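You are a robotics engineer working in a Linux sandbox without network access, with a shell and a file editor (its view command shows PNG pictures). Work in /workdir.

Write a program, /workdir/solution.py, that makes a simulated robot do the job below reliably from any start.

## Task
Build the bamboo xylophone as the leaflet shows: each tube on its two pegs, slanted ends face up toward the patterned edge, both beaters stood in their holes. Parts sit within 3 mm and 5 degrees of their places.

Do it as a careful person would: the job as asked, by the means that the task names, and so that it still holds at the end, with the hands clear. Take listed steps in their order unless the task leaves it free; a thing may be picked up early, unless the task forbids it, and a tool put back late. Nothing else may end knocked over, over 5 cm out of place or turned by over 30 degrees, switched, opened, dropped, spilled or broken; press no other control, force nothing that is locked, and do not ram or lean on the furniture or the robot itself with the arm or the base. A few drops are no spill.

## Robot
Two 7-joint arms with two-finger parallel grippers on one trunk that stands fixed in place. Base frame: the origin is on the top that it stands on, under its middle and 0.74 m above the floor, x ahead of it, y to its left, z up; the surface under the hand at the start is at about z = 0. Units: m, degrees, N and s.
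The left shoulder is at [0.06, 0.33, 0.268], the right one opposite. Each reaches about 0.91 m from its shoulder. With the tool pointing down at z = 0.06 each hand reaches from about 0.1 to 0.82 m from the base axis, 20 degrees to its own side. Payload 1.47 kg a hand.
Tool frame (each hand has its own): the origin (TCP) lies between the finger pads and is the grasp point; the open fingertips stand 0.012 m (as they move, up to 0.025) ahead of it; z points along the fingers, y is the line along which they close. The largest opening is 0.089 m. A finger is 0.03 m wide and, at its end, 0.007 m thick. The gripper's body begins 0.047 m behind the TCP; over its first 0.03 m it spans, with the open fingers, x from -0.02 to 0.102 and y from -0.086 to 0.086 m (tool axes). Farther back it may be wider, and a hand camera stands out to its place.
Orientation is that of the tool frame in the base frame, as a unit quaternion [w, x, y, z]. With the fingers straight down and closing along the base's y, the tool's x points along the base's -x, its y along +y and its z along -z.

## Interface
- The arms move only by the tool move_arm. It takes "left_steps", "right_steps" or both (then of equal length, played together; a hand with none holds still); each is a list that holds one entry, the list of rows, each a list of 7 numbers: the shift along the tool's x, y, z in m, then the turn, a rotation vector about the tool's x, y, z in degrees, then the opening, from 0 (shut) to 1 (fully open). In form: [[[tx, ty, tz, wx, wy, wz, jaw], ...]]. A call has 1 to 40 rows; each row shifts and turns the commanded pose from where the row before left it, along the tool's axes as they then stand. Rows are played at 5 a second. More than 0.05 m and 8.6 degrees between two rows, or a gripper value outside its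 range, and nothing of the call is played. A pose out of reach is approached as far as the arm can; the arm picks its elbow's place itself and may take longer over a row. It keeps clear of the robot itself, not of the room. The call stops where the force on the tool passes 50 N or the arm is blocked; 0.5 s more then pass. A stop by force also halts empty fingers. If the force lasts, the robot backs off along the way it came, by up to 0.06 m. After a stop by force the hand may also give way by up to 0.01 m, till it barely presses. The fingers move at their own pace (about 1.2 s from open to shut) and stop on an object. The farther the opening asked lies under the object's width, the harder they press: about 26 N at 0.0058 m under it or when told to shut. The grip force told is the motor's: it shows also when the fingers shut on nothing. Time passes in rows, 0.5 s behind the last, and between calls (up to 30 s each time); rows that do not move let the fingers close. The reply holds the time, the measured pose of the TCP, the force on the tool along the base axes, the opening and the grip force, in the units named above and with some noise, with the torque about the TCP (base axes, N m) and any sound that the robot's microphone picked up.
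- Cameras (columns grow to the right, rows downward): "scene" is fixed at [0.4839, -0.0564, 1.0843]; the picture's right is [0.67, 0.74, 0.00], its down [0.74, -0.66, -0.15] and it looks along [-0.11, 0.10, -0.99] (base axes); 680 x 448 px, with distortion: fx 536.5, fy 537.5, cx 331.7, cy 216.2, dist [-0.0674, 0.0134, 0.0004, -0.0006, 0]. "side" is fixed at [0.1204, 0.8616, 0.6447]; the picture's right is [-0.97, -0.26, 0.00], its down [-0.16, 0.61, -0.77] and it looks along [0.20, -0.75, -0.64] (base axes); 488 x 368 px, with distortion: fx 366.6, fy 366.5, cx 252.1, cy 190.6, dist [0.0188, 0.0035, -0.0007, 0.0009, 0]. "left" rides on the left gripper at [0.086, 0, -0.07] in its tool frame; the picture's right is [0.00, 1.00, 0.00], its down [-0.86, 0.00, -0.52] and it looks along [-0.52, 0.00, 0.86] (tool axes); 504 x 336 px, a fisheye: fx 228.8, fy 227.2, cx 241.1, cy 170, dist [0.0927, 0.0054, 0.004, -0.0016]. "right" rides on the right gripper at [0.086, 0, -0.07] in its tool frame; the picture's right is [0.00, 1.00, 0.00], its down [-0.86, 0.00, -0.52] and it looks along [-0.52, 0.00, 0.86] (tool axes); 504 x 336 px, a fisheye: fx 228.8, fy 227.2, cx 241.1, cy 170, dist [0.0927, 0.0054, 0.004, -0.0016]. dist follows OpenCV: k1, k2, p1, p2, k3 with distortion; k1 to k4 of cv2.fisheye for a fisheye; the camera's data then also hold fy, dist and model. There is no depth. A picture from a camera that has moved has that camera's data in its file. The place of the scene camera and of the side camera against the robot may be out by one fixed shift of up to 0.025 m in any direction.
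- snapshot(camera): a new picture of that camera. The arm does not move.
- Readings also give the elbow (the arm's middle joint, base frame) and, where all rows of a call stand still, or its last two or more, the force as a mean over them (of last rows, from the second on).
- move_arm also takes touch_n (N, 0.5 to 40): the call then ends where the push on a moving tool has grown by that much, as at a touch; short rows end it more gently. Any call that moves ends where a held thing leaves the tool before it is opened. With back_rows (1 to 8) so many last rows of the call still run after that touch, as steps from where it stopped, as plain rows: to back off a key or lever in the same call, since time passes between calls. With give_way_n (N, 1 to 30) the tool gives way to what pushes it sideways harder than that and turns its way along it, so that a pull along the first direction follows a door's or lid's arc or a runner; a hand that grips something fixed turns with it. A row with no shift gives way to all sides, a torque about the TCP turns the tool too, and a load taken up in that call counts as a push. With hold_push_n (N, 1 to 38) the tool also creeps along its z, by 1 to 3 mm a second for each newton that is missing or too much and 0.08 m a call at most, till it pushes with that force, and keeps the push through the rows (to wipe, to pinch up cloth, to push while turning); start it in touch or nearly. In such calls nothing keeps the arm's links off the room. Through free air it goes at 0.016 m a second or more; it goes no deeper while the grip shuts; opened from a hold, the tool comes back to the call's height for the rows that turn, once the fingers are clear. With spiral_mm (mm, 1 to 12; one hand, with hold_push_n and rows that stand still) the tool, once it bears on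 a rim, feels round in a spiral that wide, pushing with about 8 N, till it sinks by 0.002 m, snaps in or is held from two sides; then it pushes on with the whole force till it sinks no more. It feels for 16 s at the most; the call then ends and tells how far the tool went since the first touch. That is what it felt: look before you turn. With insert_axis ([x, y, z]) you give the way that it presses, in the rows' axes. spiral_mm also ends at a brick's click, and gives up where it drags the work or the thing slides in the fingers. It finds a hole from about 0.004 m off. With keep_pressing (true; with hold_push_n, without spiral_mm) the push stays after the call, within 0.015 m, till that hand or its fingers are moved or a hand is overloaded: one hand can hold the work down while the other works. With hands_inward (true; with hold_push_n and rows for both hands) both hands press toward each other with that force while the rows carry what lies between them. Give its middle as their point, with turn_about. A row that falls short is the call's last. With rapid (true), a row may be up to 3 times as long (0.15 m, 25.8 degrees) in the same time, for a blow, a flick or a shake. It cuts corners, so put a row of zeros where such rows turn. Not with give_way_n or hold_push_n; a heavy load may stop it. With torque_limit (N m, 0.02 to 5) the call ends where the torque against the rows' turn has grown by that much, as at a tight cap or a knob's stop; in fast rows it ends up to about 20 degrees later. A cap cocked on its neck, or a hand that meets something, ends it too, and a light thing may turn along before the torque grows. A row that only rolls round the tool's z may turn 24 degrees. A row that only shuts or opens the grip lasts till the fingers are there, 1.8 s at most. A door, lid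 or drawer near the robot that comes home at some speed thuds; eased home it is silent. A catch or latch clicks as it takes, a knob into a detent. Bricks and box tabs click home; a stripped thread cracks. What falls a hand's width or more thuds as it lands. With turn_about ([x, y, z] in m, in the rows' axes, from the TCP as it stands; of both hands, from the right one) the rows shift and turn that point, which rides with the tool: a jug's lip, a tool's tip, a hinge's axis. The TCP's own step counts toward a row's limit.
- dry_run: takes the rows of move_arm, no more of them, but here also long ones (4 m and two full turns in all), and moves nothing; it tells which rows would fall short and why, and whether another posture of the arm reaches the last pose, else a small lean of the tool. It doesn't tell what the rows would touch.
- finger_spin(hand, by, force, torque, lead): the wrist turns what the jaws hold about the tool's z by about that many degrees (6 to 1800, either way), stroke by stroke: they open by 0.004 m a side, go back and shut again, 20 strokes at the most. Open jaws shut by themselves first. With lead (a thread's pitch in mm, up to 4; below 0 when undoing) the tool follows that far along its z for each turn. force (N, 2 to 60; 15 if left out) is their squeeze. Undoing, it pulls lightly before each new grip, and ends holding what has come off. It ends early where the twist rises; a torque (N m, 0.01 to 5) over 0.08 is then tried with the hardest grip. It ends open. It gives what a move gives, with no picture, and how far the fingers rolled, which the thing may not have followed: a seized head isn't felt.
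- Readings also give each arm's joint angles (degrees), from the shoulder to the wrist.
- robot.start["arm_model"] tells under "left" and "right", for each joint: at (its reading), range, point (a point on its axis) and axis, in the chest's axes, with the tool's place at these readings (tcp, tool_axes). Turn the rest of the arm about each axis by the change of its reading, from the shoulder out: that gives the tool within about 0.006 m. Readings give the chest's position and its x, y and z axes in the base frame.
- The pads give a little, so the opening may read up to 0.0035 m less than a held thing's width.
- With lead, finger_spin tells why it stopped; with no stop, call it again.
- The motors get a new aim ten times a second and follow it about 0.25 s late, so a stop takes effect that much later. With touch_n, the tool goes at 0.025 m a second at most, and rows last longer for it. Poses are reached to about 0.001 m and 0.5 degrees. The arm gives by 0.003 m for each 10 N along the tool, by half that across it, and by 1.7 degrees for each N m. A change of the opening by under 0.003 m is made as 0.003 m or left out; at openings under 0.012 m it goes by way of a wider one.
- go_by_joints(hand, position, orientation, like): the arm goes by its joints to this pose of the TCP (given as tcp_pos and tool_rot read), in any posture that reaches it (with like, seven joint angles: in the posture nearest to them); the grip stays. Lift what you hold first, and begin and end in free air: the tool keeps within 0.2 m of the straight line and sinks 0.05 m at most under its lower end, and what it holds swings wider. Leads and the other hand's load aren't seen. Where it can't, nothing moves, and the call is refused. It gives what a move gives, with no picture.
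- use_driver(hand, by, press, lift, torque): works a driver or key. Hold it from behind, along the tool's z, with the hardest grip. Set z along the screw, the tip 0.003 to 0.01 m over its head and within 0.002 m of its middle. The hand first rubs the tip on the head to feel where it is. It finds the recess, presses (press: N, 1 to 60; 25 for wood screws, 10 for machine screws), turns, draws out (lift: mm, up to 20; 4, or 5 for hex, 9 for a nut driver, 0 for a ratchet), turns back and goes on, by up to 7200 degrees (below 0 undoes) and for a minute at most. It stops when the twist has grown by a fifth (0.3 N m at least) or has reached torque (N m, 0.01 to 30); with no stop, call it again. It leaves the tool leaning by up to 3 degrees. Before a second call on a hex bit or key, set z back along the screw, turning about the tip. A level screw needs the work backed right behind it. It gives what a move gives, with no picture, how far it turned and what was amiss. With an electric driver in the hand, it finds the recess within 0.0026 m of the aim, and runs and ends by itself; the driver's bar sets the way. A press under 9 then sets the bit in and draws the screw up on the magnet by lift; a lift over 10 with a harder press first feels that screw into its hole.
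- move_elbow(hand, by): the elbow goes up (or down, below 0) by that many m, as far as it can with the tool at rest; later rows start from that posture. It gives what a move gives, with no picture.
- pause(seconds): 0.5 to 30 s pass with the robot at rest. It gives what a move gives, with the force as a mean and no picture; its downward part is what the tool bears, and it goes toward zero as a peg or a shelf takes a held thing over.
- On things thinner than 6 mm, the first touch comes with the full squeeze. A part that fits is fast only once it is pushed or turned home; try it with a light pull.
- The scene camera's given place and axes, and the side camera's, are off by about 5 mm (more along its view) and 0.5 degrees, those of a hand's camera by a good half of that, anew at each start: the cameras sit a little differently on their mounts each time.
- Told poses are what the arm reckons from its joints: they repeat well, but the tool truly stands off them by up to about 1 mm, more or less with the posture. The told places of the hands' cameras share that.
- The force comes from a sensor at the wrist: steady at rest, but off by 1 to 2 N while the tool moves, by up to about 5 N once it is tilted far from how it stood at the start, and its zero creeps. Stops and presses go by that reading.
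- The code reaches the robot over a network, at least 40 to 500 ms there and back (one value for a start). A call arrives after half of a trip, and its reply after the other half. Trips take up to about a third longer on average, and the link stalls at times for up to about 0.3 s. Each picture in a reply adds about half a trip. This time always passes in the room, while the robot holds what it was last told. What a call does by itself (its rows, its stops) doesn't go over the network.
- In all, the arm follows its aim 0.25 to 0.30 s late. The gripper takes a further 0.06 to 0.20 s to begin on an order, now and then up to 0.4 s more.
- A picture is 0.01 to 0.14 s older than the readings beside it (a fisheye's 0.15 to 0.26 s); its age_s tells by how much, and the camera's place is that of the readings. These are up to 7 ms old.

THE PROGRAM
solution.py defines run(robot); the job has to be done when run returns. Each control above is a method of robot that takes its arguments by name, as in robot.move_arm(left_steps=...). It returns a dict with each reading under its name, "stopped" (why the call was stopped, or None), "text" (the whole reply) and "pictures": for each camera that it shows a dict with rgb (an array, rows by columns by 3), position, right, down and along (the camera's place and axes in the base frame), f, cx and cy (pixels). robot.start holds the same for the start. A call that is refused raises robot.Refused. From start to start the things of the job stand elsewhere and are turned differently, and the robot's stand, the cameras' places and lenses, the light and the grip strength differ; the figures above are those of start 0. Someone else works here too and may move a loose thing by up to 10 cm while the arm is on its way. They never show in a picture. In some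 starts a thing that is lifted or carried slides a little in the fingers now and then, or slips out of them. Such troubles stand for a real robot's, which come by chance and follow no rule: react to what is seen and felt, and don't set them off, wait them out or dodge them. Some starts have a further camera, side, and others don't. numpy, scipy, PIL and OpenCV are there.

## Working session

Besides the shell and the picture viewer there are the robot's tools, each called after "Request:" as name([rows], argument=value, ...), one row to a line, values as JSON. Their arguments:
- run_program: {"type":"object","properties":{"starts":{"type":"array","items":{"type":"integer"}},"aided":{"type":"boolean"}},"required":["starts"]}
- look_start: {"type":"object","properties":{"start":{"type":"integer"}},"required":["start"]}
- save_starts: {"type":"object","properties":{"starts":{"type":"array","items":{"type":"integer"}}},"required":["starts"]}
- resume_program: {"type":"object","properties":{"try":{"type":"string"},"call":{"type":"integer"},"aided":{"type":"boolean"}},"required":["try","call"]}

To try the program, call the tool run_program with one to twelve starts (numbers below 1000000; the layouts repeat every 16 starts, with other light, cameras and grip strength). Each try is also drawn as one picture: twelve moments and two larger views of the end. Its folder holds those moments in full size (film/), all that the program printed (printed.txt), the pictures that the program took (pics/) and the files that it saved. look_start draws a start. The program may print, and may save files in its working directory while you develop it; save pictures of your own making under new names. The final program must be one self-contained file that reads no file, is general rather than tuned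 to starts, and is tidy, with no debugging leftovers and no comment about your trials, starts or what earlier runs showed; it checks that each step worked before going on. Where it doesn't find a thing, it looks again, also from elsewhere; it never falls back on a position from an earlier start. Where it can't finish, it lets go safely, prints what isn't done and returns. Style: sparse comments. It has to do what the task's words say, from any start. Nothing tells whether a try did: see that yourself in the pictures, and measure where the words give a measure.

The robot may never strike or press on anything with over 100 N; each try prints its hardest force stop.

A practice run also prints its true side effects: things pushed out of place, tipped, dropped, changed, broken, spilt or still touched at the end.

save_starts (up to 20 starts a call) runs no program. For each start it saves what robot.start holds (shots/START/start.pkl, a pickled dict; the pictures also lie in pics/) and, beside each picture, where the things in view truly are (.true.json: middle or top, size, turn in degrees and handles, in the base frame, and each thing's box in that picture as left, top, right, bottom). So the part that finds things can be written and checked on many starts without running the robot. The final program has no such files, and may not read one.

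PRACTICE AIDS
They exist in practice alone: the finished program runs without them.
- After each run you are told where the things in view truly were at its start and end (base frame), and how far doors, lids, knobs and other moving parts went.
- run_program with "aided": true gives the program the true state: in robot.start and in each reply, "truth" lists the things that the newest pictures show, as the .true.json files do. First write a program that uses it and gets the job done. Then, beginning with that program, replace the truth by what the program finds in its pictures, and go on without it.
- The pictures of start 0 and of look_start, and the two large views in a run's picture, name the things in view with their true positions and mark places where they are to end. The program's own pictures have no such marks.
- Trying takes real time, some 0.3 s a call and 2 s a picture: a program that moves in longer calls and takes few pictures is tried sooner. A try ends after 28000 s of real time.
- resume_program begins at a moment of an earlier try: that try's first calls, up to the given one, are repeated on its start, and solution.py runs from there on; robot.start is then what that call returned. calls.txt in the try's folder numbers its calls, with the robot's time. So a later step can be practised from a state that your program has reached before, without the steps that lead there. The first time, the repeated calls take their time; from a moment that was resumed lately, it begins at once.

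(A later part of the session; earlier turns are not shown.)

```bash
cd /workdir && cat p3_motion.py
```

```text
# ---------------------------------------------------------------- moving

UPPER_ARM, FOREARM, HAND = np.array([[0.0525, 0, 0.293], [-0.0775, 0, 0.3426], [-0.076, 0, 0.2468]])
JOINT_LOW = np.array([-175, -116, -175, 35, -175, -95, -175])
JOINT_HIGH = np.array([175, 118, 175, 181, 175, 178, 175])
WIDEST = 0.089
TRAVEL_HEIGHT = 0.37
BODY_BOXES = np.array([[[-0.035, -0.055, -0.16], [0.035, 0.055, -0.047]], [[-0.057, -0.02, -0.125], [-0.03, 0.02, -0.082]],
                       [[0.076, -0.018, -0.1], [0.114, 0.018, -0.063]], [[0.035, -0.016, -0.128], [0.085, 0.016, -0.08]]])


class Setback(Exception):
    """A step did not go as planned."""


class Surprise(Exception):
    """A part lies another way than the plan took it to."""


def about_z(angle):
    c, s, o = np.cos(angle), np.sin(angle), 0 * angle
    return np.stack([c, -s, o, s, c, o, o, o, o + 1], -1).reshape(np.shape(angle) + (3, 3))


def about_y(angle):
    c, s, o = np.cos(angle), np.sin(angle), 0 * angle
    return np.stack([c, o, s, o, o + 1, o, -s, o, c], -1).reshape(np.shape(angle) + (3, 3))


def line_of_poses(a, b, step, angle):
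    vector = rotvec(inv(a) @ b)
    count = int(max(norm(b[:3, 3] - a[:3, 3]) / step, norm(vector) / angle)) + 1
    return [shift(t * (b - a)[:3, 3]) @ a @ turn(t * vector) for t in np.arange(1, count + 1) / count]


class Room:
    """Everything to keep clear of, as balls (rows of x, y, z and radius)."""

    def __init__(self, balls):
        self.balls, self.tree, self.wide = balls, cKDTree(balls[:, :3]), balls[balls[:, 3] > 0.03]

    def clearance(self, tool, opening, load=None):
        """The least gap to the hand and to the balls that it holds (given in the tool frame)."""
        boxes = np.vstack([finger_boxes(opening), BODY_BOXES])
        balls = self.balls[self.tree.query_ball_point(apply(tool, [0.02, 0, -0.07]), 0.24)]
        local = ((balls[:, :3] - tool[:3, 3]) @ tool[:3, :3])[:, None]
        gaps = norm(np.maximum(np.maximum(boxes[:, 0] - local, local - boxes[:, 1]), 0), axis=-1) - balls[:, 3:]
        lowest = tool[2, 3] + (boxes * tool[2, :3]).min(1).sum(1).min()
        least = min(gaps.min(initial=0.1), lowest)
        if load is not None:
            load = np.c_[apply(tool, load[:, :3]), load[:, 3]]
            least = min(least, self.gaps(load).min(), (load[:, 2] - load[:, 3]).min())
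        return least

    def gaps(self, balls):
        distance, near = self.tree.query(balls[:, :3], 6)
        wide = norm(balls[:, None, :3] - self.wide[:, :3], axis=-1) - self.wide[:, 3]
        return np.c_[distance - self.balls[near, 3], wide].min(1) - balls[:, 3]

    def spares(self, tool, elbow, wrist):
        """Whether the arm's links keep off the room (the robot keeps off itself)."""
        balls = self.balls[(self.balls[:, 2] > 0.05) & (self.balls[:, 3] < 0.03)]
        flange, top = apply(tool, [[0, 0, -0.17], [0, 0, -0.26]])
        for a, b, radius in ((flange, top, 0.047), (top, wrist, 0.055), (wrist, elbow, 0.07)):
            along = np.clip(dot(balls[:, :3] - a, b - a) / dot(b - a, b - a), 0, 1)[:, None]
            if (norm(a + along * (b - a) - balls[:, :3], axis=1) < radius + balls[:, 3]).any() or b[2] < radius + 0.01:
                return False
        return True


class Arm:
    def __init__(self, robot, name):
        self.robot, self.name = robot, name
        self.side = 1 if name == 'left' else -1
        self.shoulder = np.array([0.06, 0.33 * self.side, 0.268])
        self.signs = np.array([-self.side, 1] * 3 + [-self.side])
        self.read(robot.start)
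        self.aim, self.jaw, self.parked = self.pose, WIDEST, False
        picture = robot.start['pictures'][name]
        self.mount = inv(self.pose) @ frame(picture['position'], picture['right'], np.array(picture['along']))

    def read(self, reply):
        w, x, y, z = reply[self.name + '_tool_rot']
        self.pose = shift(reply[self.name + '_tcp_pos'])
        self.pose[:3, :3] = Rotation.from_quat([x, y, z, w]).as_matrix()
        self.joints = np.array(reply[self.name + '_joint angles'])
        self.opening = reply[self.name + '_gripper_width']
        self.force = np.array(reply[self.name + '_wrist_force'])
        self.reply = reply  #D
        return reply.get('stopped')

    def chain(self, joints):
        """The tool's pose, and each joint's axis and place."""
        angles = np.radians(joints) * self.signs
        turns = about_z(angles), about_y(angles)
        rotation, point, axes, points = np.eye(3), self.shoulder, [], []
        for k, link in enumerate((0 * Z, 0 * Z, UPPER_ARM, FOREARM, 0 * Z, HAND, 0 * Z)):
            axes.append(rotation[:, 2 - k % 2] * self.signs[k])
            points.append(point)
            rotation = rotation @ turns[k % 2][k]
            point = point + rotation @ link
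        pose = shift(point)
        pose[:3, :3] = rotation * (-1, -1, 1)
        return pose, np.array(axes), np.array(points)

    def postures(self, pose):
        """Joint angles that reach a pose, the most natural first."""
        q7 = np.radians(np.tile(np.arange(-174, 175, 1.0), 2))
        hand = pose[:3, :3] @ about_z(-q7 - np.pi)
        wrist = pose[:3, 3] - hand @ HAND - self.shoulder
        upper, fore = norm(UPPER_ARM), norm(FOREARM)
        with np.errstate(invalid='ignore'):
            q4 = np.arccos((dot(wrist, wrist) - upper ** 2 - fore ** 2) / (2 * upper * fore))
            q4 += np.arctan2(UPPER_ARM[0], UPPER_ARM[2]) - np.arctan2(FOREARM[0], FOREARM[2])
            a, b = about_y(-q4) @ UPPER_ARM + FOREARM, np.einsum('nji,nj->ni', hand, wrist)
            q5 = np.arcsin(-b[:, 1] / a[:, 0])
        q5[len(q5) // 2:] = np.pi - q5[len(q5) // 2:]
        q6 = np.arctan2(a[:, 0] * np.cos(q5), a[:, 2]) - np.arctan2(b[:, 0], b[:, 2])
        r = hand @ about_y(-q6) @ about_z(-q5) @ about_y(-q4)
        q = np.c_[np.arctan2(r[:, 1, 2], r[:, 0, 2]), np.arccos(np.clip(r[:, 2, 2], -1, 1)),
                  np.arctan2(r[:, 2, 1], -r[:, 2, 0]), q4, q5, q6, q7]
        q = wrap(np.degrees(np.vstack([q, q * (1, -1, 1, 1, 1, 1, 1) + np.pi * np.array([1, 0, 1, 0, 0, 0, 0])])) * self.signs)
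        q = q[(np.minimum(q - JOINT_LOW, JOINT_HIGH - q) > 2).all(1) & (abs(q[:, [2, 4]]) < 90).all(1)]
        return q[np.argsort(self.strain(q))]

    @staticmethod
    def strain(joints):
        margin = np.minimum(joints - JOINT_LOW, JOINT_HIGH - joints)
        return (np.maximum(20 - margin, 0) ** 2).sum(-1) / 100 + (joints[..., 2] / 60) ** 2 + (joints[..., 4] / 60) ** 2

    def crowding(self, pose):
        """A cost for coming close to the other arm's shoulder."""
        return 60 * max(0.2 - norm((apply(pose, -0.12 * Z) - self.shoulder * (1, -1, 1))[:2]), 0)

    def follow(self, joints, poses, room):
        """The joint angles after the tool has passed through these poses, or None if the arm can't do that."""
        last = self.chain(joints)[0]
        for waypoint in poses:
            for pose in line_of_poses(last, waypoint, 0.04, 12):
                for attempt in range(6):
                    tool, axes, points = self.chain(joints)
                    error = np.r_[(pose - tool)[:3, 3], np.radians(rotvec(pose @ inv(tool)))]
                    if norm(error) < 0.003:
                        break
                    joints = joints + np.degrees(np.linalg.pinv(np.c_[np.cross(axes, tool[:3, 3] - points), axes].T) @ error)
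                if attempt == 5 or (np.minimum(joints - JOINT_LOW, JOINT_HIGH - joints) < 2).any():
                    return None
                if not room.spares(tool, points[3], points[4]):
                    return None
            last = waypoint
        return joints

    def rows(self, poses, step, angle):
        rows, last = [], self.aim
        for waypoint in poses:
            for pose in line_of_poses(last, waypoint, step, angle):
                change = inv(last) @ pose
                rows.append([float(v) for v in (*change[:3, 3], *rotvec(change), self.jaw / WIDEST)])
                last = pose
        return rows

    def can_follow(self, poses):
        try:
            text = self.robot.dry_run(**{self.name + '_steps': [self.rows(poses, 1, 90)]})['text']
        except self.robot.Refused as refusal:
            text = str(refusal)
        if 'every row is in reach' not in text: print('   dry run:', text[:400])  #D
        return 'every row is in reach' in text

    def play(self, rows, **options):
        self.parked = False
        return self.read(self.robot.move_arm(**{self.name + '_steps': [rows]}, **options))

    def move(self, poses, step=0.035, **options):
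        """Goes through the poses in straight lines; returns why it stopped short, if it did."""
        rows, stopped = self.rows(poses, step, 7), None
        for first in range(0, len(rows), 40):
            stopped = stopped or self.play(rows[first:first + 40], **options)
        distance, angle = gap(self.pose, poses[-1])
        MOVES.append((self.name, self.aim, poses[-1], self.pose, stopped, options))  #D
        if (distance > 0.002 or angle > 1) and not options.get('touch_n') == 3: print('   off', show(inv(poses[-1]) @ self.pose), stopped and stopped[:200])  #D
        if not stopped and (distance > 0.012 or angle > 5):
            stopped = 'it fell short'
        self.aim = self.pose if stopped or distance > 0.002 or angle > 1.2 else poses[-1]
        return stopped

    def go(self, poses, **options):
        stopped = self.move(poses, **options)
        if stopped:
            raise Setback(f'the {self.name} arm stopped: {stopped}')

    def jump(self, pose, joints=None, halve=True):
        """Goes by the joints, which is safe only at the travel height."""
        joints = next(iter(self.postures(pose)), None) if joints is None else joints
        if joints is None or self.pose[2, 3] < TRAVEL_HEIGHT - 0.02:
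            return False
        x, y, z, w = Rotation.from_matrix(pose[:3, :3]).as_quat().tolist()
        try:
            reply = self.robot.go_by_joints(hand=self.name, position=pose[:3, 3].tolist(), orientation=[w, x, y, z], like=joints.tolist())
        except self.robot.Refused as refusal:
            print('   refused', show(pose), joints, refusal)  #D
            middle = (self.joints + joints) / 2
            halfway = self.chain(middle)[0]
            halfway[2, 3] = max(halfway[2, 3], TRAVEL_HEIGHT)
            return halve and self.jump(halfway, middle, False) and self.jump(pose, joints, False)
        stopped = self.read(reply)
        self.aim, self.parked = self.pose if stopped or gap(pose, self.pose)[0] > 0.003 else pose, False
        return not stopped

    def grip(self, opening):
        if opening != self.jaw:
            self.jaw = opening
            self.play(self.rows([self.aim], 1, 1))

    def look(self):
        self.read(self.robot.pause(seconds=0.5))
        picture = self.robot.snapshot(camera=self.name)['pictures'][self.name]
        record(self, picture)  #D
        return View(picture, self.pose, self.opening, self.mount)


def find_routes(arm, joints, room, start, end, opening, load, slack=0):
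    """Yields ways from one tool pose to another, low and short ones first, each with the joint angles at its end."""
    least = np.clip(min(room.clearance(pose, opening, load) for pose in (start, end)) - 0.001, -0.002, 0.001)
    a, b = start[:3, 3], end[:3, 3]
    levels = np.unique(np.r_[a[2], b[2], np.arange(min(a[2], b[2]) + 0.025, 0.42, 0.025)])
    swing = wrap(heading(end) - heading(start))
    aside = unit(np.cross(b - a, Z))
    high_ways = []
    for detour, yaw in product((0, 0.07, -0.07, 0.15, -0.15), (swing, swing - 360 * np.sign(swing))):
        lean = rotvec(inv(turn(Z * yaw) @ start) @ end)
        count = int(max((norm(b - a) + 2 * abs(detour)) / 0.025, abs(yaw) / 10, norm(lean) / 8)) + 1
        track = [shift((a + t * (b - a) + np.sin(np.pi * t) * detour * aside) * (1, 1, 0)) @ turn(Z * yaw * t) @ shift(-a) @ start @ turn(t * lean)
                 for t in np.linspace(0, 1, count + 1)]
        if arm.follow(joints, [shift((a[2] + k / count * (b - a)[2]) * Z) @ pose for k, pose in enumerate(track)], NO_ROOM) is None:
            continue
        margins = np.minimum(least + 0.006 * np.minimum(np.arange(count + 1), np.arange(count, -1, -1)), 0.014) - slack
        free = np.array([[room.clearance(shift(z * Z) @ pose, opening, load) for z in levels] for pose in track]) >= margins[:, None]
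        poses = [shift(levels[level] * Z) @ track[k] for k, level in lowest_way(free, levels, *np.searchsorted(levels, (a[2], b[2])))]
        last = arm.follow(joints, poses, room) if poses else None
        if last is not None:
            top = max(pose[2, 3] for pose in poses)
            if top < max(a[2], b[2]) + 0.12:
                yield poses, last
            else:
                high_ways.append((top, poses, last))
    for _, poses, last in sorted(high_ways, key=lambda way: way[0]):
        yield poses, last


def lowest_way(free, levels, first, last):
    """The lowest way through a table of free places (along the track by height), as pairs of indices."""
    ways = {first: (0, [])}
    for k, column in enumerate(free):
        runs = np.cumsum(~column)
        reached = {}
        for level in np.flatnonzero(column):
            options = [(cost + 3 * abs(levels[level] - levels[old]) + levels[level], way + [(k, old)] + [(k, level)] * int(old != level))
                       for old, (cost, way) in ways.items() if column[old] and runs[old] == runs[level]]
            if options:
                reached[level] = min(options)
        ways = reached
    return ways[last][1] if last in ways else []


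NO_ROOM = Room(np.zeros((0, 4)))
```

```bash
cd /workdir && sed -n 1,420p p4_job.py
```

```text
# ---------------------------------------------------------------- the job

ON_TABLE = (4, 4, 0.5, 0.12, 0.12, 2)
# Places of the left hand's camera with the tool's yaw and pitch; those of the right hand are mirrored.
LOOKING_AHEAD = [(0.17, 0.52, 0.5, 0, 18), (0.17, 0.12, 0.5, 0, 18)]
LOOKING_DOWN = [(x, y, 0.48, 90, -31) for x, y in ((0.26, -0.1), (0.46, 0.12), (0.44, 0.42), (0.26, 0.66))]
PITCHES, ROLLS = (0, 15, -15, 30, -30), (0, 8, -8, 16, -16)
PROBES = 0.0013 * np.array([(0, 0), (0, 0), (1, 0), (-1, 0), (0, 1), (0, -1), (2, 0), (-2, 0), (1, 1), (-1, -1), (1, -1), (-1, 1)])
# The robot's own columns, and the far side of the table where other kits lie.
KEEP_OUT = np.vstack([np.c_[grid([0.06], [-0.33, 0.33], np.arange(0, 0.2, 0.02)), [0.065, *[0.053] * 9] * 2],
                      np.c_[grid([0.06], [-0.33, 0.33], [0.22, 0.26, 0.3]), [0.08] * 6],
                      np.c_[grid([0], [0], np.arange(0, 0.3, 0.03)), [0.055] * 10],
                      np.c_[grid([0.69, 0.74], np.linspace(-0.6, 0.6, 25), [0.02, 0.07, 0.12]), [0.029] * 150]])


def flat(pose):
    return shift(pose[:3, 3] * (1, 1, 0)) @ turn(Z * heading(pose))


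def turned(points, step):
    return [shift([x, y, 0]) @ turn(Z * yaw) for x, y in points for yaw in range(0, 360, step)]


def along(origin, axis):
    """A frame with x along an axis and y level."""
    return frame(origin, axis, Z - axis[2] * axis)


def on(base, place):
    return place if base is None else None if base.pose is None else base.pose @ place


def backed_off(tool, distance):
    """The tool moved upward within the plane of its fingers or, if it leans far, straight back."""
    return shift(distance * (-tool[:3, 2] if tilt(tool) < 147 else unit(Z - tool[2, 1] * tool[:3, 1]))) @ tool


class Grasp:
    """A tool pose in a part's stance. The fingertips' lower corner reaches `depth` under the frame `at`."""

    def __init__(self, at, yaw, pitch, depth, width, awkward=0, slack=0.012, seats=True):
        tips = downward((0.015 * np.sin(np.radians(abs(pitch))) - depth) * Z, yaw, pitch)
        self.pose, self.pivot = at @ tips @ shift(-fingertip(width) * Z), at @ turn(Z * yaw)
        self.width, self.opening, self.release = width, width + slack, width + 0.005
        self.awkward, self.seats = awkward + abs(pitch) / 10 + (0.012 - slack) * 300, seats


def grasps_across(point, width, depth, awkward, seats):
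    """Grasps on a rod that lies along x. Those whose roll is in `seats` may take it straight to its seat."""
    for yaw, pitch, roll, slack in product((0, 180), PITCHES, ROLLS, (0.012, 0.006)):
        bite = depth - 0.00035 * max(abs(roll) - 6, 0)
        if bite > 0.002:
            yield Grasp(shift(point) @ turn(X * roll), yaw, pitch, bite, width, awkward + abs(roll) / 8, slack, roll in seats)


class Part:
    """A thing of the job. Its place is kept relative to the base that it sits on, if there is one."""
    spin, least = 1.5, 0.45

    def __init__(self, name, shape, seats=None):
        self.name, self.shape, self.seats = name, shape, seats
        self.place = self.base = None
        self.last_seen = 0.3 * X

    @property
    def pose(self):
        return on(self.base, self.place)

    def lose(self, why):
        self.put(None)
        raise Setback(f'the {self.name} {why}')

    def put(self, place, base=None):
        self.place, self.base = place, base
        if place is not None:
            self.last_seen = apply(self.pose, self.shape.centre)

    def correct(self, pose):
        self.put(pose if self.base is None else inv(self.base.pose) @ pose, self.base)

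    def balls(self, pose=None):
        return np.c_[apply(self.pose if pose is None else pose, self.shape.balls[:, :3]), self.shape.balls[:, 3]]

    def stance(self):
        """The frame that the grasps refer to."""
        return self.pose @ shift(self.shape.centre)

    def laid_flat(self):
        attitude = inv(self.stance()) @ self.pose
        balls = self.balls(attitude)
        return shift((balls[:, 3] - balls[:, 2]).max() * Z) @ attitude

    def aside(self, seat):
        """How far to the side of its seat a carry ends, in the board's axes."""
        return 0 * Z

    def showing(self):
        return self.shape

    def play_at_rest(self):
        """A frame on the part, how far it may be off in that frame's axes, and steps to try."""
        return inv(self.pose) @ self.stance(), (4, 4, 0.6, self.spin, 0.4, 3), []

    def shows_at_rest(self, found):
        return found[0] > self.least

    def play_in_hand(self, pivot, view):
        slides = [(x, 0, z, 0, pitch, 0) for x, z, pitch in product((0.004, -0.004), (0, -0.005), (4, -4, 11, -11))]
        return pivot, (1.5, 0.7, 1.5, self.spin, 2, 1), slides

    def shows_in_hand(self, found):
        return found[0] > 0.2


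class Tube(Part):
    depth, spin = PEG_TIP[0] - CUSHION[0], 8

    def stance(self):
        return along(self.pose[:3, 3], self.pose[:3, 0])

    def roll(self):
        return rotvec(inv(self.stance()) @ self.pose)[0]

    def shows_at_rest(self, found):
        """On its pegs, its ends have to show the right way round as well."""
        return found[0] > self.least and (self.base is None or found[2] > 0.3)

    def grasps(self):
        yield from grasps_across(0 * X, 2 * TUBE_RADIUS, 0.006, 0, [roll for roll in ROLLS if abs(roll - self.roll()) < 7])
        for x in (0.035, -0.035):
            yield from grasps_across(x * X, 2 * TUBE_RADIUS, 0.006, 2, [])


class Post(Part):
    """A part that stands in holes. Its handles (point, width, depth) are the places to take it by if it has fallen over."""

    def stance(self):
        return super().stance() if tilt(self.pose) < 30 else along(apply(self.pose, self.handles[0][0]), self.pose[:3, 2])

    def grasps(self):
        if tilt(self.pose) < 30:
            yield from self.upright_grasps()
            return
        _, width, depth = self.handles[0]
        for pitch, slack in product((45, 35, 55), (0.012, 0.006)):
            corner = shift(-0.015 * np.cos(np.radians(pitch)) * X)
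            yield Grasp(corner, 0, -pitch, depth, width, (abs(pitch - 45) - pitch) / 10, slack)
        for k, (point, width, depth) in enumerate(self.handles):
            yield from grasps_across(apply(inv(self.stance()) @ self.pose, point), width, depth, k, [])


class Trestle(Post):
    depth = BOARD_TOP - TRESTLE_FOOT
    handles = [((0.07, 0, 0.05), 0.0126, 0.0045), ((-0.07, 0, 0.027), 0.015, 0.0045)]

    def upright_grasps(self):
        for yaw, pitch in product((0, 180), PITCHES):
            yield Grasp(np.eye(4), yaw, pitch, 0.01, 0.0116, yaw == 180)

    def aside(self, seat):
        """It leaves its holes in view."""
        return -0.015 * np.sign(seat[1, 3]) * Y


class Beater(Post):
    depth = BOARD_TOP - BEATER_FOOT
    handles = [(BEATER_HEAD * Z, 0.016, 0.0063), (0.085 * Z, 0.006, 0.004), (0.055 * Z, 0.006, 0.0035), (0.025 * Z, 0.006, 0.0025)]
    head = head_shape()

    def upright_grasps(self):
        for yaw, pitch in product(range(0, 360, 45), PITCHES):
            yield Grasp(np.eye(4), yaw, pitch, 0.007, 0.016)

    def aside(self, seat):
        """Its foot misses the first tube even if it has swung in the fingers."""
        return -0.01 * X

    def foot_height(self):
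        return apply(self.pose, BEATER_FOOT * Z)[2]

    def in_hole(self):
        return tilt(self.pose) < 30 and self.foot_height() < BOARD_TOP - self.depth / 2

    def showing(self):
        return self.head if self.in_hole() else self.shape

    def play_at_rest(self):
        if not self.in_hole():
            return super().play_at_rest()
        return shift(0.0125 * Z), (0.1, 0.1, 0.01, 4, 4, 0.01), grid([0], [0], [0], [-5, 0, 5], [-5, 0, 5], [0])

    def shows_at_rest(self, found):
        return found[int(self.in_hole())] > self.least

    def play_in_hand(self, pivot, view):
        """One picture doesn't tell how far off so small a thing is, so that distance is kept."""
        head = centres(self.shape, self.pose)
        slides = grid([-0.004, 0, 0.004], [0], [0], [0], [-11, -5, 0, 5, 11], [0])
        return inv(self.pose) @ frame(head, view.tool[:3, 0], head - view.eye), (2, 0.7, 0.01, 1, 2, 1), slides

    def shows_in_hand(self, found):
        return found[1 if self.in_hole() else 2] > 0.3

    def feel(self, eye):
        """Corrects the distance from the camera by the height at which the foot has met the board or the hole's floor."""
        height, sight = self.foot_height(), unit(centres(self.shape, self.pose) - eye)
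        level = BEATER_FOOT if self.in_hole() else np.clip(height, BOARD_TOP - 0.003, BOARD_TOP)
        print('   felt', height * 1000, level * 1000)  #D
        self.put(shift(sight * np.clip(level - height, -0.007, 0.007) * sight[2] / max(sight[2] ** 2, 0.25)) @ self.pose)


class Hold:
    """A part in a hand: its pose in the tool frame, and where it came from."""

    def __init__(self, part, arm, grasp):
        self.part, self.arm, self.grasp = part, arm, grasp
        self.origin = part.place, part.base
        self.pivot = inv(part.pose) @ part.stance() @ grasp.pivot
        self.pose = inv(arm.pose) @ part.pose
        self.pose[1, 3] -= (inv(arm.pose) @ part.stance() @ grasp.pose)[1, 3]

    def take(self, pose):
        self.pose = inv(self.arm.pose) @ pose
        self.part.put(pose)

    def tool_at(self, pose):
        return pose @ inv(self.pose)


class Job:
    def __init__(self, robot):
        self.arms, self.refusal = [Arm(robot, 'right'), Arm(robot, 'left')], robot.Refused
        self.board, self.stand = Part('board', board_shape()), Part('stand', stand_shape())
        self.stand.least = 0.33
        rails = [frame(np.r_[np.mean(holes, 0), 0], np.r_[np.subtract(*holes[::-1]), 0], Z) for holes in LEG_HOLES]
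        pegs = [frame(apply(rails[0], [x, 0, z + TUBE_RADIUS]) * (1, 0, 1), -Y, Z) for x, z in zip(PEG_X, CUSHION)]
        trestle_seats = {self.board: rails, self.stand: turned(STAND_TRESTLES, 180)}
        beater_seats = {self.board: turned(BEATER_HOLES, 45), self.stand: turned(STAND_BEATERS, 45)}
        self.trestles = [Trestle(f'trestle {k + 1}', trestle_shape(), trestle_seats) for k in range(2)]
        self.tubes = [Tube(f'{NAMES[k]} tube', tube_shape(k), {self.board: [pegs[k]], self.stand: []}) for k in range(8)]
        self.beaters = [Beater(f'beater {k + 1}', beater_shape(), beater_seats) for k in range(2)]
        self.parts = self.trestles + self.tubes + self.beaters
        self.fixed, self.hold, self.surveys, self.calibrated, self.failed = KEEP_OUT, None, 0, False, []
        self.tries = iter(range(60))

    def room(self, without=None):
        things = [self.board, self.stand] + self.parts
        return Room(np.vstack([self.fixed] + [p.balls() for p in things if p.pose is not None and p is not without]))

    def rods(self, *without):
        return np.vstack([NO_RODS] + [placed_rods(p.shape, p.pose) for p in self.parts if p.pose is not None and p not in without])

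    def members(self, base):
        return [p for p in self.parts if p.base is base]

    def to_do(self):
        return [p for p in self.parts if p.base is not self.board]

    # ---- getting about

    def rise(self, arm):
        """Lifts the empty hand to the travel height: by a planned way or, failing that, gently up and inward."""
        if arm.pose[2, 3] > TRAVEL_HEIGHT - 0.005:
            return
        room = self.room()
        for way in self.ways_down(arm, arm.aim, room, arm.jaw, strict=False):
            if arm.follow(arm.joints, way[::-1], room) is not None and arm.can_follow(way[::-1]):
                arm.move(way[::-1])
                break
        for entry in self.entries(arm, arm.aim):
            for pose in (backed_off(arm.aim, 0.03), entry):
                if arm.pose[2, 3] < TRAVEL_HEIGHT - 0.005:
                    print('   no planned way up')  #D
                    arm.move([pose], touch_n=8)
        if arm.pose[2, 3] < TRAVEL_HEIGHT - 0.02:
            raise Setback(f'the {arm.name} arm could not be lifted')

    def take_turn(self, arm):
        """Parks the other arm and lifts this one to the travel height."""
        for other in self.arms:
            self.rise(other)
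            if other is not arm and not other.parked:
                other.parked = other.jump(downward((0, 0.8 * other.side, 0.45), 180 + 97 * other.side))

    @staticmethod
    def entries(arm, pose):
        """Poses at the travel height from which to go down to this one."""
        out = (pose[:3, 3] - arm.shoulder) * (1, 1, 0)
        for inward, sideways in ((0, 0), (0.06, 0), (0.03, 0.07), (0.03, -0.07), (0.14, 0), (-0.06, 0)):
            place = (np.clip(norm(out), 0.22, 0.56) - inward) * unit(out) + sideways * np.cross(Z, unit(out))
            yield shift(place - out + (TRAVEL_HEIGHT - pose[2, 3]) * Z) @ pose

    def ways_down(self, arm, pose, room, opening, strict=True):
        """Yields clear ways from the travel height to a pose, first those that end in a long straight descent."""
        least = min(0.008, room.clearance(pose, opening) - 0.001)
        for above, entry in product((0.06, 0.15, 0.02, 0), self.entries(arm, pose)) if least > 0.002 or not strict else ():
            way = [entry, backed_off(pose, min(above, entry[2, 3] - pose[2, 3])), pose]
            poses = line_of_poses(*way[:2], 0.02, 10) + line_of_poses(*way[1:], 0.02, 10)
            if all(room.clearance(p, opening) >= least for p in poses):
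                yield way

    def ways_to(self, arm, pose, opening):
        """Yields ways down to a pose, with the joint angles at their top and at their end."""
        room = self.room()
        for way in self.ways_down(arm, pose, room, opening):
            for joints in arm.postures(way[0])[:16:15]:
                last = arm.follow(joints, way, room)
                if last is not None:
                    yield way, joints, last

    def visit(self, arm, pose):
        """Takes the empty hand to a pose and returns the views from the travel height and from there."""
        self.take_turn(arm)
        for way, joints, _ in islice(self.ways_to(arm, pose, arm.jaw), 4):
            if arm.jump(way[0], joints) and arm.can_follow(way):
                high = arm.look()
                arm.move(way)
                return [high, arm.look()]
        return []

    def look_closely(self, arm, point):
        """Looks at a place from two opposite sides, each time from high up and from near by."""
        arm.grip(WIDEST)
        room, out, options = self.room(), (point - arm.shoulder) * (1, 1, 0), []
        middle = point - unit(out) * (norm(out) - np.clip(norm(out), 0.27, 0.55))
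        for height, yaw in product((0.14, 0.18, 0.22), range(0, 180, 30)):
            pair = [downward(middle + height * Z, yaw + side) for side in (0, 180)]
            options.append((height - min(min(room.clearance(p, WIDEST) for p in pair), 0.05) * 2, pair))
        for _, pair in sorted(options, key=lambda option: option[0]):
            if all(next(self.ways_to(arm, pose, WIDEST), None) for pose in pair):
                break
        return [self.visit(arm, pose) for pose in pair]

    def survey(self, viewpoints=LOOKING_DOWN):
        """Looks over the whole table, each time from somewhat other places."""
        views, offset = {}, [(0, 0, 0), (0.03, 0.1, 0), (-0.05, -0.06, 0)][self.surveys % 3]
        self.surveys += 1
        for arm in self.arms:
            self.take_turn(arm)
            arm.grip(WIDEST)
            views[arm] = []
            for *eye, yaw, pitch in viewpoints:
                tool = downward(0 * Z, yaw * arm.side, pitch)
                if arm.jump(shift(np.add(eye, offset) * (1, arm.side, 1) - apply(tool, [0.086, 0, -0.07])) @ tool):
                    views[arm].append(arm.look())
        return views

    # ---- finding things

    def check_base(self, base, views, bare=True):
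        """Corrects the pose of the board or the stand, first with what sits on it, then bare; tells whether it shows there.

        Its bare edges can mislead, so the second fit may take it far only where its holes show.
        """
        members, shows = self.members(base), False
        for pieces in (members, []) if bare and members else (members,):
            pose, found = fit(base.shape, flat(base.pose), views, ON_TABLE, self.rods(*pieces), [(p.shape, p.place) for p in pieces],
                              reaches=(3, 2, 2) if shows else (6, 4, 2, 2))
            print('   base', base.name, len(pieces), show(inv(base.pose) @ pose), found)  #D
            if found[0] > base.least and (not shows or found[1] > 0.25 or gap(base.pose, pose)[0] < 0.0017):
                base.put(pose)
                shows = True
        return shows

    def find_base(self, base, views, strictness=1):
        if base.place is not None and self.check_base(base, views):
            return True
        members = [(p.shape, p.place) for p in self.members(base)]
        for score, pose in search_level(combined(base.shape, members), views, BOARD_TOP, 0.015):
            fits = [fit(base.shape, pose @ turn(Z * yaw), views, (8, 8, 1, 0.2, 0.2, 4), members=members) for yaw in (0, 180)]
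            pose, found = max(fits, key=lambda item: item[1].sum())
            print('   found', base.name, round(score, 2), show(pose), found, fits[0][1], fits[1][1])  #D
            if score > 0.3 and found[0] > strictness * base.least:
                base.put(flat(pose))
                return True
        return False

    def check_part(self, part, views, twisted=False):
        """Corrects the pose of a part that is at rest; tells whether it still shows there."""
        (pivot, spreads, steps), seated = part.play_at_rest(), part.base is self.board
        starts = [part.pose] + [nudged(part.pose, pivot, step) for step in steps]
        if twisted:
            starts += list(part.stance() @ twists(part.shape, range(0, 360, 45)))
        pose, found = track(part.showing(), starts, views, spreads, self.rods(part), pivot)
        moved = norm(centres(part.shape, pose - part.pose))
        print('   check', part.name, show(inv(part.pose @ pivot) @ pose @ pivot), found, centres(part.shape, pose - part.pose) * 1000)  #D
        if not part.shows_at_rest(found) or moved > 0.025:
            return False
        if not seated:
            part.correct(pose)
        elif part not in self.beaters:
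            return moved < 0.005
        elif moved > 0.0035:
            print(f'the {part.name} leans')
            part.put(pose)
        return True

    def find_tube(self, tube, views):
        for score, pose in search_level(tube.shape, views, TUBE_RADIUS, 0.004)[:1]:
            fits = [fit(tube.shape, pose @ turn(Z * yaw), views, (4, 4, 0.5, 10, 0.3, 3)) for yaw in (0, 180)]
            pose, found = max(fits, key=lambda item: item[1][2])
            print('   found', tube.name, round(score, 2), show(pose), found)  #D
            if score > 0.6 and found[0] > 0.45:
                tube.put(pose)

    def inspect(self, point):
        arm = min(self.arms, key=lambda arm: abs(norm((point - arm.shoulder)[:2]) - 0.38))
        return sum(self.look_closely(arm, point), [])

    def locate(self, part, views):
        """Finds a part wherever and however it lies, which may be in its seat."""
        part.put(None)
        shape, others = part.shape, self.rods()
        candidates = search_fallen(shape, views, others, part.last_seen, 0.15)
        print('   candidates', part.name, [(round(score, 2), show(pose)) for score, pose in candidates])  #D
        for middle in [centres(shape, pose) for score, pose in candidates if score > 0.3] + [part.last_seen]:
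            close = self.inspect(middle) or views
            for score, pose in search_fallen(shape, close, others, middle, 0.02, 20000)[:1]:
                guesses = [shift(TUBE_RADIUS * Z) @ flat(pose)] * (part in self.tubes) + [pose]
                starts = [guess @ twist for guess in guesses for twist in twists(shape, range(0, 360, 30))]
```

```bash
cd /workdir && sed -n 421,803p p4_job.py
```

```text
                pose, found = track(shape, starts, close, (3, 3, 3, 8, 8, 8), others)
                print('   located', part.name, round(score, 2), show(pose), 'tilt %.0f' % tilt(pose), found)  #D
                if found[1] > 0.65 and part in self.beaters and self.stands_in_hole(part, pose, close):
                    return
                if score > 0.4 and found[0] > 0.65 and found[1] > 0.25 and centres(shape, pose)[0] < TABLE[1, 0]:
                    part.put(pose)
                    if part in self.tubes and pose[2, 3] < 1.5 * TUBE_RADIUS:
                        part.put(flat(part.stance()) @ part.laid_flat())
                    for seat in self.free_seats(part, self.board):
                        seen, meant = (apply(p, np.vstack([shape.centre, shape.feet])) for p in (pose, self.board.pose @ seat))
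                        if norm(seen - meant, axis=1).max() < 0.006:
                            part.put(seat, self.board)
                    return

    def stands_in_hole(self, beater, pose, views):
        """A stick hardly shows on bamboo or under its head, so a head over a hole is taken to stand in it."""
        for base, holes in ((self.board, BEATER_HOLES), (self.stand, STAND_BEATERS)):
            for place in shift(np.c_[holes, [0, 0]]):
                if norm(centres(beater.shape, pose - base.pose @ place)) < 0.018:
                    beater.put(place, base)
                    if self.check_part(beater, views):
                        return True
        beater.put(None)
        return False

    def calibrate(self, arm, views):
        """Learns from the board how the camera sits on its mount."""
        visits = self.look_closely(arm, self.board.last_seen - 0.008 * Z)
        mount, pose, found = calibrate(self.board.shape, self.board.pose, arm.mount, [[v] for v in views] + list(zip(*visits)))
        print('   mount', arm.name, show(inv(arm.mount) @ mount), show(pose), found)  #D
        if found < 0.6 or not all(visits):
            raise Setback(f'the {arm.name} camera could not be calibrated')
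        arm.mount = mount
        self.board.put(flat(pose))
        for view in sum(visits, views):
            view.remount(mount)
        return sum(visits, [])

    def get_to_know(self):
        surveyed, leaflet = self.survey(LOOKING_AHEAD + LOOKING_DOWN), Part('leaflet', leaflet_shape())
        views = {arm: [view for view in surveyed[arm] if tilt(view.camera) > 160] for arm in self.arms}
        every = sum(views.values(), [])
        for part, (x, y) in zip(self.trestles + self.beaters, STAND_TRESTLES + STAND_BEATERS):
            part.place, part.base = shift([x, y, 0]), self.stand
        for base in (self.stand, self.board):
            if not self.find_base(base, every, strictness=0.5):
                raise Setback(f'the {base.name} was not found')
        taken = np.vstack([self.board.balls(), self.stand.balls()])[:, :3]
        self.fixed = np.vstack([KEEP_OUT] + [leaflet.balls(pose) for pose in find_leaflets(leaflet.shape, sum(surveyed.values(), []), taken)])
        for arm in self.arms[::-1]:
            every += self.calibrate(arm, views[arm])
        if not self.find_base(self.stand, every):
            raise Setback('the stand was not found')
        self.calibrated = True
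        for tube in self.tubes:
            self.find_tube(tube, every)
        for tube in self.tubes:
            if tube.pose is None:
                self.locate(tube, every)

    def take_stock(self):
        """Finds again whatever is not where it is thought to be."""
        views = sum(self.survey().values(), [])
        if not self.find_base(self.board, views):
            raise Setback('the board was not found')
        self.find_base(self.stand, views)
        covered = self.trestles if any(tube.base is self.board for tube in self.tubes) else []
        for part in self.parts:
            if part.pose is not None and part not in covered and not self.check_part(part, views):
                close = self.inspect(centres(part.shape, part.pose))
                if close and part.base is not None:
                    self.check_base(part.base, close)
                if not close or not self.check_part(part, close):
                    part.put(None)
        for part in self.parts:
            if part.pose is None:
                self.locate(part, views)

    # ---- planning

    def free_seats(self, part, base):
        twins = [p.pose for p in self.parts if p is not part and p.seats is part.seats and p.pose is not None]
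        return [seat for seat in part.seats[base] if all(gap(base.pose @ seat, twin)[0] > 0.02 for twin in twins)]

    def free_spots(self, part):
        """Roomy places on the table from which a part can be taken straight to its seat."""
        room, seat, options = self.room(part), self.board.pose @ self.free_seats(part, self.board)[0], []
        lying = part.laid_flat()
        tool = lying @ inv(part.pose) @ part.stance() @ next(part.grasps()).pose
        arms = [arm for arm in self.arms if len(arm.postures(seat @ downward(0.05 * Z, 0)))] or self.arms
        for spot in turned(grid(np.arange(0.14, 0.5, 0.03), np.arange(-0.6, 0.61, 0.03)), 45):
            reach = {arm: norm((spot[:3, 3] - arm.shoulder)[:2]) for arm in self.arms}
            if any(0.24 < reach[arm] < 0.62 for arm in arms) and min(reach.values()) > 0.2:
                space = min(room.gaps(part.balls(spot @ lying)).min(), room.clearance(spot @ shift(0.03 * Z) @ tool, 0.03), 0.03)
                if space > 0.014 and np.greater(gap(spot, part.stance()), (0.03, 30)).any():
                    options.append((gap(spot, part.pose)[0] + gap(spot, seat)[0] / 2 - 15 * space, spot))
        spots = []
        for _, spot in sorted(options, key=lambda option: option[0]):
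            if len(spots) < 24 and all(np.greater(gap(spot, other), (0.05, 80)).any() for other in spots):
                spots += [spot] * any(len(arm.postures(spot @ tool)) for arm in arms)
        return [spot @ lying for spot in spots]

    def picks(self, part, grasps):
        """The grasps that an arm can reach, each with its cost, the arm and the joint angles, the best first."""
        room, picks = self.room(part), []
        for grasp in grasps:
            tool = part.stance() @ grasp.pose
            space = [room.clearance(backed_off(tool, distance), grasp.opening) for distance in (0.003, 0.05)]
            for arm in self.arms if min(space) > 0.001 else []:
                failures = sum(p is part and a is arm and np.allclose(g.pose, grasp.pose) for p, a, g in self.failed)
                for joints in arm.postures(tool)[:1]:
                    cramped = max(0.02 - space[1], 0) * 150 + arm.crowding(tool)
                    picks.append((grasp.awkward + cramped + arm.strain(joints) + 0.3 * arm.parked + 2 * failures, arm, grasp, joints))
        return sorted(picks, key=lambda pick: pick[0])

    def hidden(self, beater, pose, camera):
        """Whether something stands between a camera and the hole that a beater is to go into."""
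        rods = self.rods(beater)
        hole, eye = apply(pose, BOARD_TOP * Z), camera[:3, 3] + beater.depth * Z
        return (segment_gap(hole, eye, rods[:, :3], rods[:, 3:6]) < rods[:, 6] + 0.008).any()

    def offset(self, part, place, base):
        """The shift from a place to where the carry to it ends."""
        aside = base.pose[:3, :3] @ part.aside(place) if base is self.board else 0 * Z
        return shift((part.depth + 0.015) * Z + aside)

    def plans(self, part, places, base):
        """Yields an arm, a grasp, the way down to it with its first posture, and a place that can be reached with it."""
        room, options, tried = self.room(part), [], []
        picks = self.picks(part, [grasp for grasp in part.grasps() if grasp.seats or base is None])
        for arm in self.arms:
            for cost, _, grasp, first in [pick for pick in picks if pick[1] is arm][:24]:
                hold = inv(part.pose) @ part.stance() @ grasp.pose
                for k, place in enumerate(places):
                    target = on(base, place) @ hold
                    for last in arm.postures(target)[:1] if room.clearance(target, grasp.release) > -0.001 else []:
                        extra = k / 20 if base is None else 3 * (part in self.beaters and self.hidden(part, base.pose @ place, target @ arm.mount))
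                        extra += 300 * max(0.004 - room.clearance(self.offset(part, place, base) @ target, grasp.width), 0)
                        options.append((cost + arm.strain(last) + abs(last[6] - first[6]) / 200 + extra, arm, grasp, hold, place))
        print('   options', len(picks), len(options))  #D
        for cost, arm, grasp, hold, place in sorted(options, key=lambda option: option[0]):
            tool, target = part.pose @ hold, on(base, place) @ hold
            lifted, over = backed_off(tool, 0.035), self.offset(part, place, base) @ target
            if tried.count((arm, grasp)) < 3:
                tried.append((arm, grasp))
                for way, top, joints in islice(self.ways_to(arm, backed_off(tool, 0.075), grasp.opening), 1):
                    joints = arm.follow(joints, [tool, lifted], room)
                    route = joints is not None and next(find_routes(arm, joints, room, lifted, over, grasp.width, part.balls(inv(hold))), None)
                    if route and arm.follow(route[1], [target], room) is not None:
                        print('   plan', base is not None, arm.name, show(grasp.pose), round(cost, 2), top, route[1], 'height %.2f' % max(p[2, 3] for p in route[0]))  #D
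                        yield arm, grasp, way, top, place
                        tried += [(arm, like) for _, _, like, _ in picks if norm(apply(like.pose - grasp.pose, -0.15 * Z)) < 0.015] * 3

    # ---- handling

    def approach(self, part, arm, grasp, way, top):
        """Goes down to just above a grasp, measuring the part on the way; tells whether the arm could."""
        self.take_turn(arm)
        arm.grip(grasp.opening)
        if not arm.jump(way[0], top) or not arm.can_follow(way + [part.stance() @ grasp.pose]):
            return False
        arm.go(way)
        planned = part.pose
        for height in (0.03, 0.015):
            if not self.check_part(part, [arm.look()], part in self.tubes):
                part.lose('is not where it was')
            if gap(planned, part.pose)[1] > 18:
                raise Surprise
            arm.go([backed_off(part.stance() @ grasp.pose, height)], step=0.01, touch_n=5)
        return True

    def pick(self, part, arm, grasp):
        arm.go([part.stance() @ grasp.pose], step=0.005, touch_n=4)
        print('   at pick', show(inv(part.stance() @ grasp.pose) @ arm.pose), arm.force)  #D
        self.hold = Hold(part, arm, grasp)
        arm.grip(0)
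        print('   gripped', arm.opening, arm.force, show(inv(part.stance() @ grasp.pose) @ arm.pose))  #D
        if not -0.004 < arm.opening - grasp.width < 0.002:
            self.let_go(grasp.opening)
            part.lose('was missed')
        part.put(part.pose)
        arm.go([backed_off(arm.aim, 0.018)], step=0.004)
        arm.go([backed_off(arm.aim, 0.017)])
        self.check_hold()

    def check_hold(self):
        """Measures how the part sits in the fingers, where it may have slid, and returns the picture."""
        hold, part, arm = self.hold, self.hold.part, self.hold.arm
        view = arm.look()
        part.put(arm.pose @ hold.pose)
        if arm.opening < 0.002:
            self.hold = None
            part.lose('slipped out')
        pivot, spreads, slides = part.play_in_hand(hold.pivot, view)
        pose, found = track(part.showing(), [part.pose] + [nudged(part.pose, pivot, slide) for slide in slides], [view], spreads,
                            self.rods(part, *self.trestles), pivot)
        print('   held', show(inv(part.pose @ pivot) @ pose @ pivot), found, arm.opening)  #D
        # A beater's stick does not show against the bamboo stand.
        blends = part in self.beaters and norm((self.stand.balls()[:, :3] - apply(part.pose, BEATER_FOOT * Z))[:, :2], axis=1).min() < 0.025
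        hold.take(pose if part.shows_in_hand(found) and not blends else part.pose)
        return view

    def carry(self, place, base):
        hold, part, arm = self.hold, self.hold.part, self.hold.arm
        target = hold.tool_at(on(base, place))
        over = self.offset(part, place, base) @ target
        for slack in (0, 0.005):
            for poses, _ in find_routes(arm, arm.joints, self.room(part), arm.aim, over, hold.grasp.width, part.balls(hold.pose), slack):
                if arm.can_follow(poses[len(poses) % 2::2][-38:] + [target]):
                    return arm.go(poses)
        raise Setback(f'there is no way to carry the {part.name}')

    def let_go(self, opening):
        arm, self.hold = self.hold.arm, None
        arm.grip(opening)
        arm.go([backed_off(arm.aim, 0.05)], step=0.01)

    def lay_down(self, place):
        hold = self.hold
        self.check_hold()
        target = hold.tool_at(place)
        hold.arm.move([shift(-0.004 * Z) @ target], step=0.003, touch_n=3)
        print('   laid', show(inv(target) @ hold.arm.pose), hold.arm.force)  #D
        hold.part.put(hold.arm.pose @ hold.pose)
        self.let_go(hold.grasp.opening)

    def sight(self, seat, base):
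        """Measures the held part and its seat in one picture, and returns the seat's pose."""
        part = self.hold.part
        if not self.check_base(base, [self.check_hold()], bare=part not in self.tubes):
            raise Setback(f'the {base.name} is not where it was')
        print('   align', show(inv(base.pose @ seat) @ part.pose))  #D
        return base.pose @ seat

    def insert(self, seat, base):
        """Lowers the held part into a seat; if it meets a rim, it is lifted and tried a little to the side."""
        hold, part, arm = self.hold, self.hold.part, self.hold.arm
        hover = shift((part.depth + 0.004) * Z)
        for x, y in PROBES:
            arm.go([shift(0.002 * Z) @ hover @ hold.tool_at(self.sight(seat, base))], step=0.01, touch_n=5)
            goal = self.sight(seat, base)
            target = hold.tool_at(goal)
            target = shift(x * np.cross(target[:3, 1], Z) + y * target[:3, 1]) @ target
            arm.go([hover @ target], step=0.005)
            stopped = arm.move([shift(-0.007 * Z) @ target], step=0.0015, touch_n=3)
            print('   down', x, y, (arm.pose - target)[:3, 3] * 1000, arm.force, stopped and stopped[:80])  #D
            if stopped and part in self.beaters:
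                part.put(arm.pose @ hold.pose)
                part.feel(apply(arm.pose, arm.mount[:3, 3]))
                hold.take(part.pose)
            self.check_hold()
            print('   is at', show(inv(goal) @ part.pose))  #D
            if (apply(inv(goal) @ part.pose, part.shape.feet) - part.shape.feet)[:, 2].max() < 0.006:
                if part in self.beaters:
                    self.rest_in_corner(seat, base)
                part.put(seat, base)
                return self.let_go(hold.grasp.release)
            arm.go([shift(part.depth / 2 * Z) @ arm.aim, shift(0.011 * Z) @ hover @ target], step=0.005)
        raise Setback(f'the {part.name} does not go into its seat')

    def rest_in_corner(self, seat, base):
        """Let go upright, a beater would topple in its wide, square hole; so it is first eased into a corner."""
        hold, arm, shape = self.hold, self.hold.arm, self.hold.part.shape
        corner, foot = base.pose[:3, :3] @ (-1, -1, 0), apply(base.pose @ seat, BEATER_FOOT * Z)
        swing = np.degrees(np.cross(Z, centres(shape, base.pose @ seat - hold.part.pose) - 0.0024 * corner) / (BEATER_HEAD - BEATER_FOOT))
        lifted = shift(0.002 * Z) @ arm.aim
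        arm.go([lifted, shift(foot + 0.0033 * corner) @ turn(swing) @ shift(-foot) @ lifted], step=0.001)
        goal = self.sight(seat, base)
        offset = np.clip(centres(shape, goal - hold.part.pose) + 0.0009 * corner, -0.0025, 0.0025) * (1, 1, 0)
        print('   corner', swing, offset * 1000, arm.force)  #D
        arm.go([shift(offset - 0.003 * Z) @ arm.aim], step=0.001)

    def deliver(self, place, base):
        part, arm = self.hold.part, self.hold.arm
        self.carry(place, base)
        self.lay_down(place) if base is None else self.insert(place, base)
        self.confirm(part, arm)

    def confirm(self, part, arm):
        views = [arm.look()]
        if part.base is not None:
            self.check_base(part.base, views)
        if not self.check_part(part, views, part in self.tubes and part.base is None):
            part.lose('did not stay where it was put')

    def put_back(self):
        """Returns a part that is still held to where it came from or, failing that, sets it down where it is."""
        try:
            if self.hold:
                self.check_hold()
                self.deliver(*self.hold.origin)
        except Setback as setback:
            print(setback)
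        if self.hold:
            arm = self.hold.arm
            arm.move([shift(-arm.aim[2, 3] * Z) @ arm.aim], step=0.004, touch_n=3)
            self.hold.part.put(arm.pose @ self.hold.pose)
            self.let_go(self.hold.grasp.opening)

    def transfer(self, part, places, base):
        for arm, grasp, way, top, place in islice(self.plans(part, places, base), 12):
            if self.approach(part, arm, grasp, way, top):
                self.failed.append((part, arm, grasp))
                self.pick(part, arm, grasp)
                self.deliver(place, base)
                if part.base is base:
                    self.failed.pop()
                return True
        return False

    def roll(self, tube):
        """Rolls a tube by one stroke toward where its cut faces up. The fingers lean ahead, or it would only slide."""
        room, stance = self.room(tube), tube.stance()
        for angle in sorted(360 * np.arange(-1, 2) - tube.roll(), key=abs):
            way_over = np.linspace(0, -TUBE_RADIUS * np.radians(angle), 6)[1:, None] * stance[:3, 1]
            if not 10 < abs(angle) < 370 or min(room.gaps(tube.balls(pose)).min() for pose in shift(way_over) @ tube.pose) < 0.002:
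                continue
            angle /= np.ceil(abs(angle) / 100)
            travel, leaning = -TUBE_RADIUS * np.radians(angle), turn(X * 18 * np.sign(angle))
            stroke = shift(travel * (stance + stance @ leaning)[:3, 1])
            presses = [Grasp(leaning @ shift([x, -travel / 2, 0]), yaw, 0, -TUBE_RADIUS, 0.03, abs(x) * 50, slack=0)
                       for yaw in (90, -90) for x in (0, 0.02, -0.02)]
            for _, arm, press, _ in self.picks(tube, presses):
                start = stance @ press.pose
                way, top, joints = next(self.ways_to(arm, backed_off(start, 0.075), press.opening), [None] * 3)
                clear = way and room.clearance(stroke @ start, press.opening) > 0.003
                if clear and arm.follow(joints, [start, stroke @ start], room) is not None and self.approach(tube, arm, press, way, top):
                    print('   rolling', tube.roll(), angle)  #D
                    arm.move([backed_off(tube.stance() @ press.pose, -0.003)], step=0.002, touch_n=2)
                    print('   touch', show(inv(tube.stance() @ press.pose) @ arm.pose), arm.force)  #D
                    arm.move([arm.aim] * 3 + [stroke @ arm.aim], step=0.002, hold_push_n=3)
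                    print('   stroke', show(inv(tube.stance() @ press.pose) @ arm.pose), arm.force)  #D
                    arm.go([backed_off(arm.aim, 0.05)], step=0.01)
                    tube.put(shift(travel * stance[:3, 1]) @ tube.pose @ turn(X * angle))
                    self.confirm(tube, arm)
                    return True
        return False

    def advance(self, part):
        """Takes a part to its seat or, failing that, rolls it or puts it down in a better place; tells whether it could."""
        rolls = part in self.tubes and abs(part.pose[2, 0]) < 0.03 and part.pose[2, 3] < 0.03
        lying = part in self.tubes or tilt(part.pose) > 30
        return (self.transfer(part, self.free_seats(part, self.board), self.board)
                or rolls and abs(part.roll()) > 10 and self.roll(part)
                or lying and self.transfer(part, self.free_seats(part, self.stand), self.stand)
                or lying and self.transfer(part, self.free_spots(part), None)
                or rolls and self.roll(part))

    def seat(self, part):
        for _ in islice(self.tries, 12):
            print('==', part.name, self.arms[0].reply['t'], self.arms[1].reply['t'])  #D
            if part.pose is None:
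                raise Setback(f'the {part.name} was not found')
            with suppress(Surprise):
                if not self.advance(part):
                    break
            if part.base is self.board:
                return
        part.lose('cannot be taken to its seat from where it lies')

    def build(self):
        for _ in self.tries:
            try:
                self.put_back()
                self.take_stock() if self.calibrated else self.get_to_know()
                if not self.to_do():
                    break
                for part in self.to_do():
                    self.seat(part)
            except (Setback, self.refusal) as setback:
                print(f'{setback}; looking again')


def run(robot):
    job = Job(robot)
    job.build()
    try:
        job.put_back()
        job.take_turn(None)
    except (Setback, robot.Refused) as setback:
        print(setback)
    missing = ', '.join(part.name for part in job.to_do())
    print(f'Not in place: {missing}.' if missing else 'The xylophone is built.')
```

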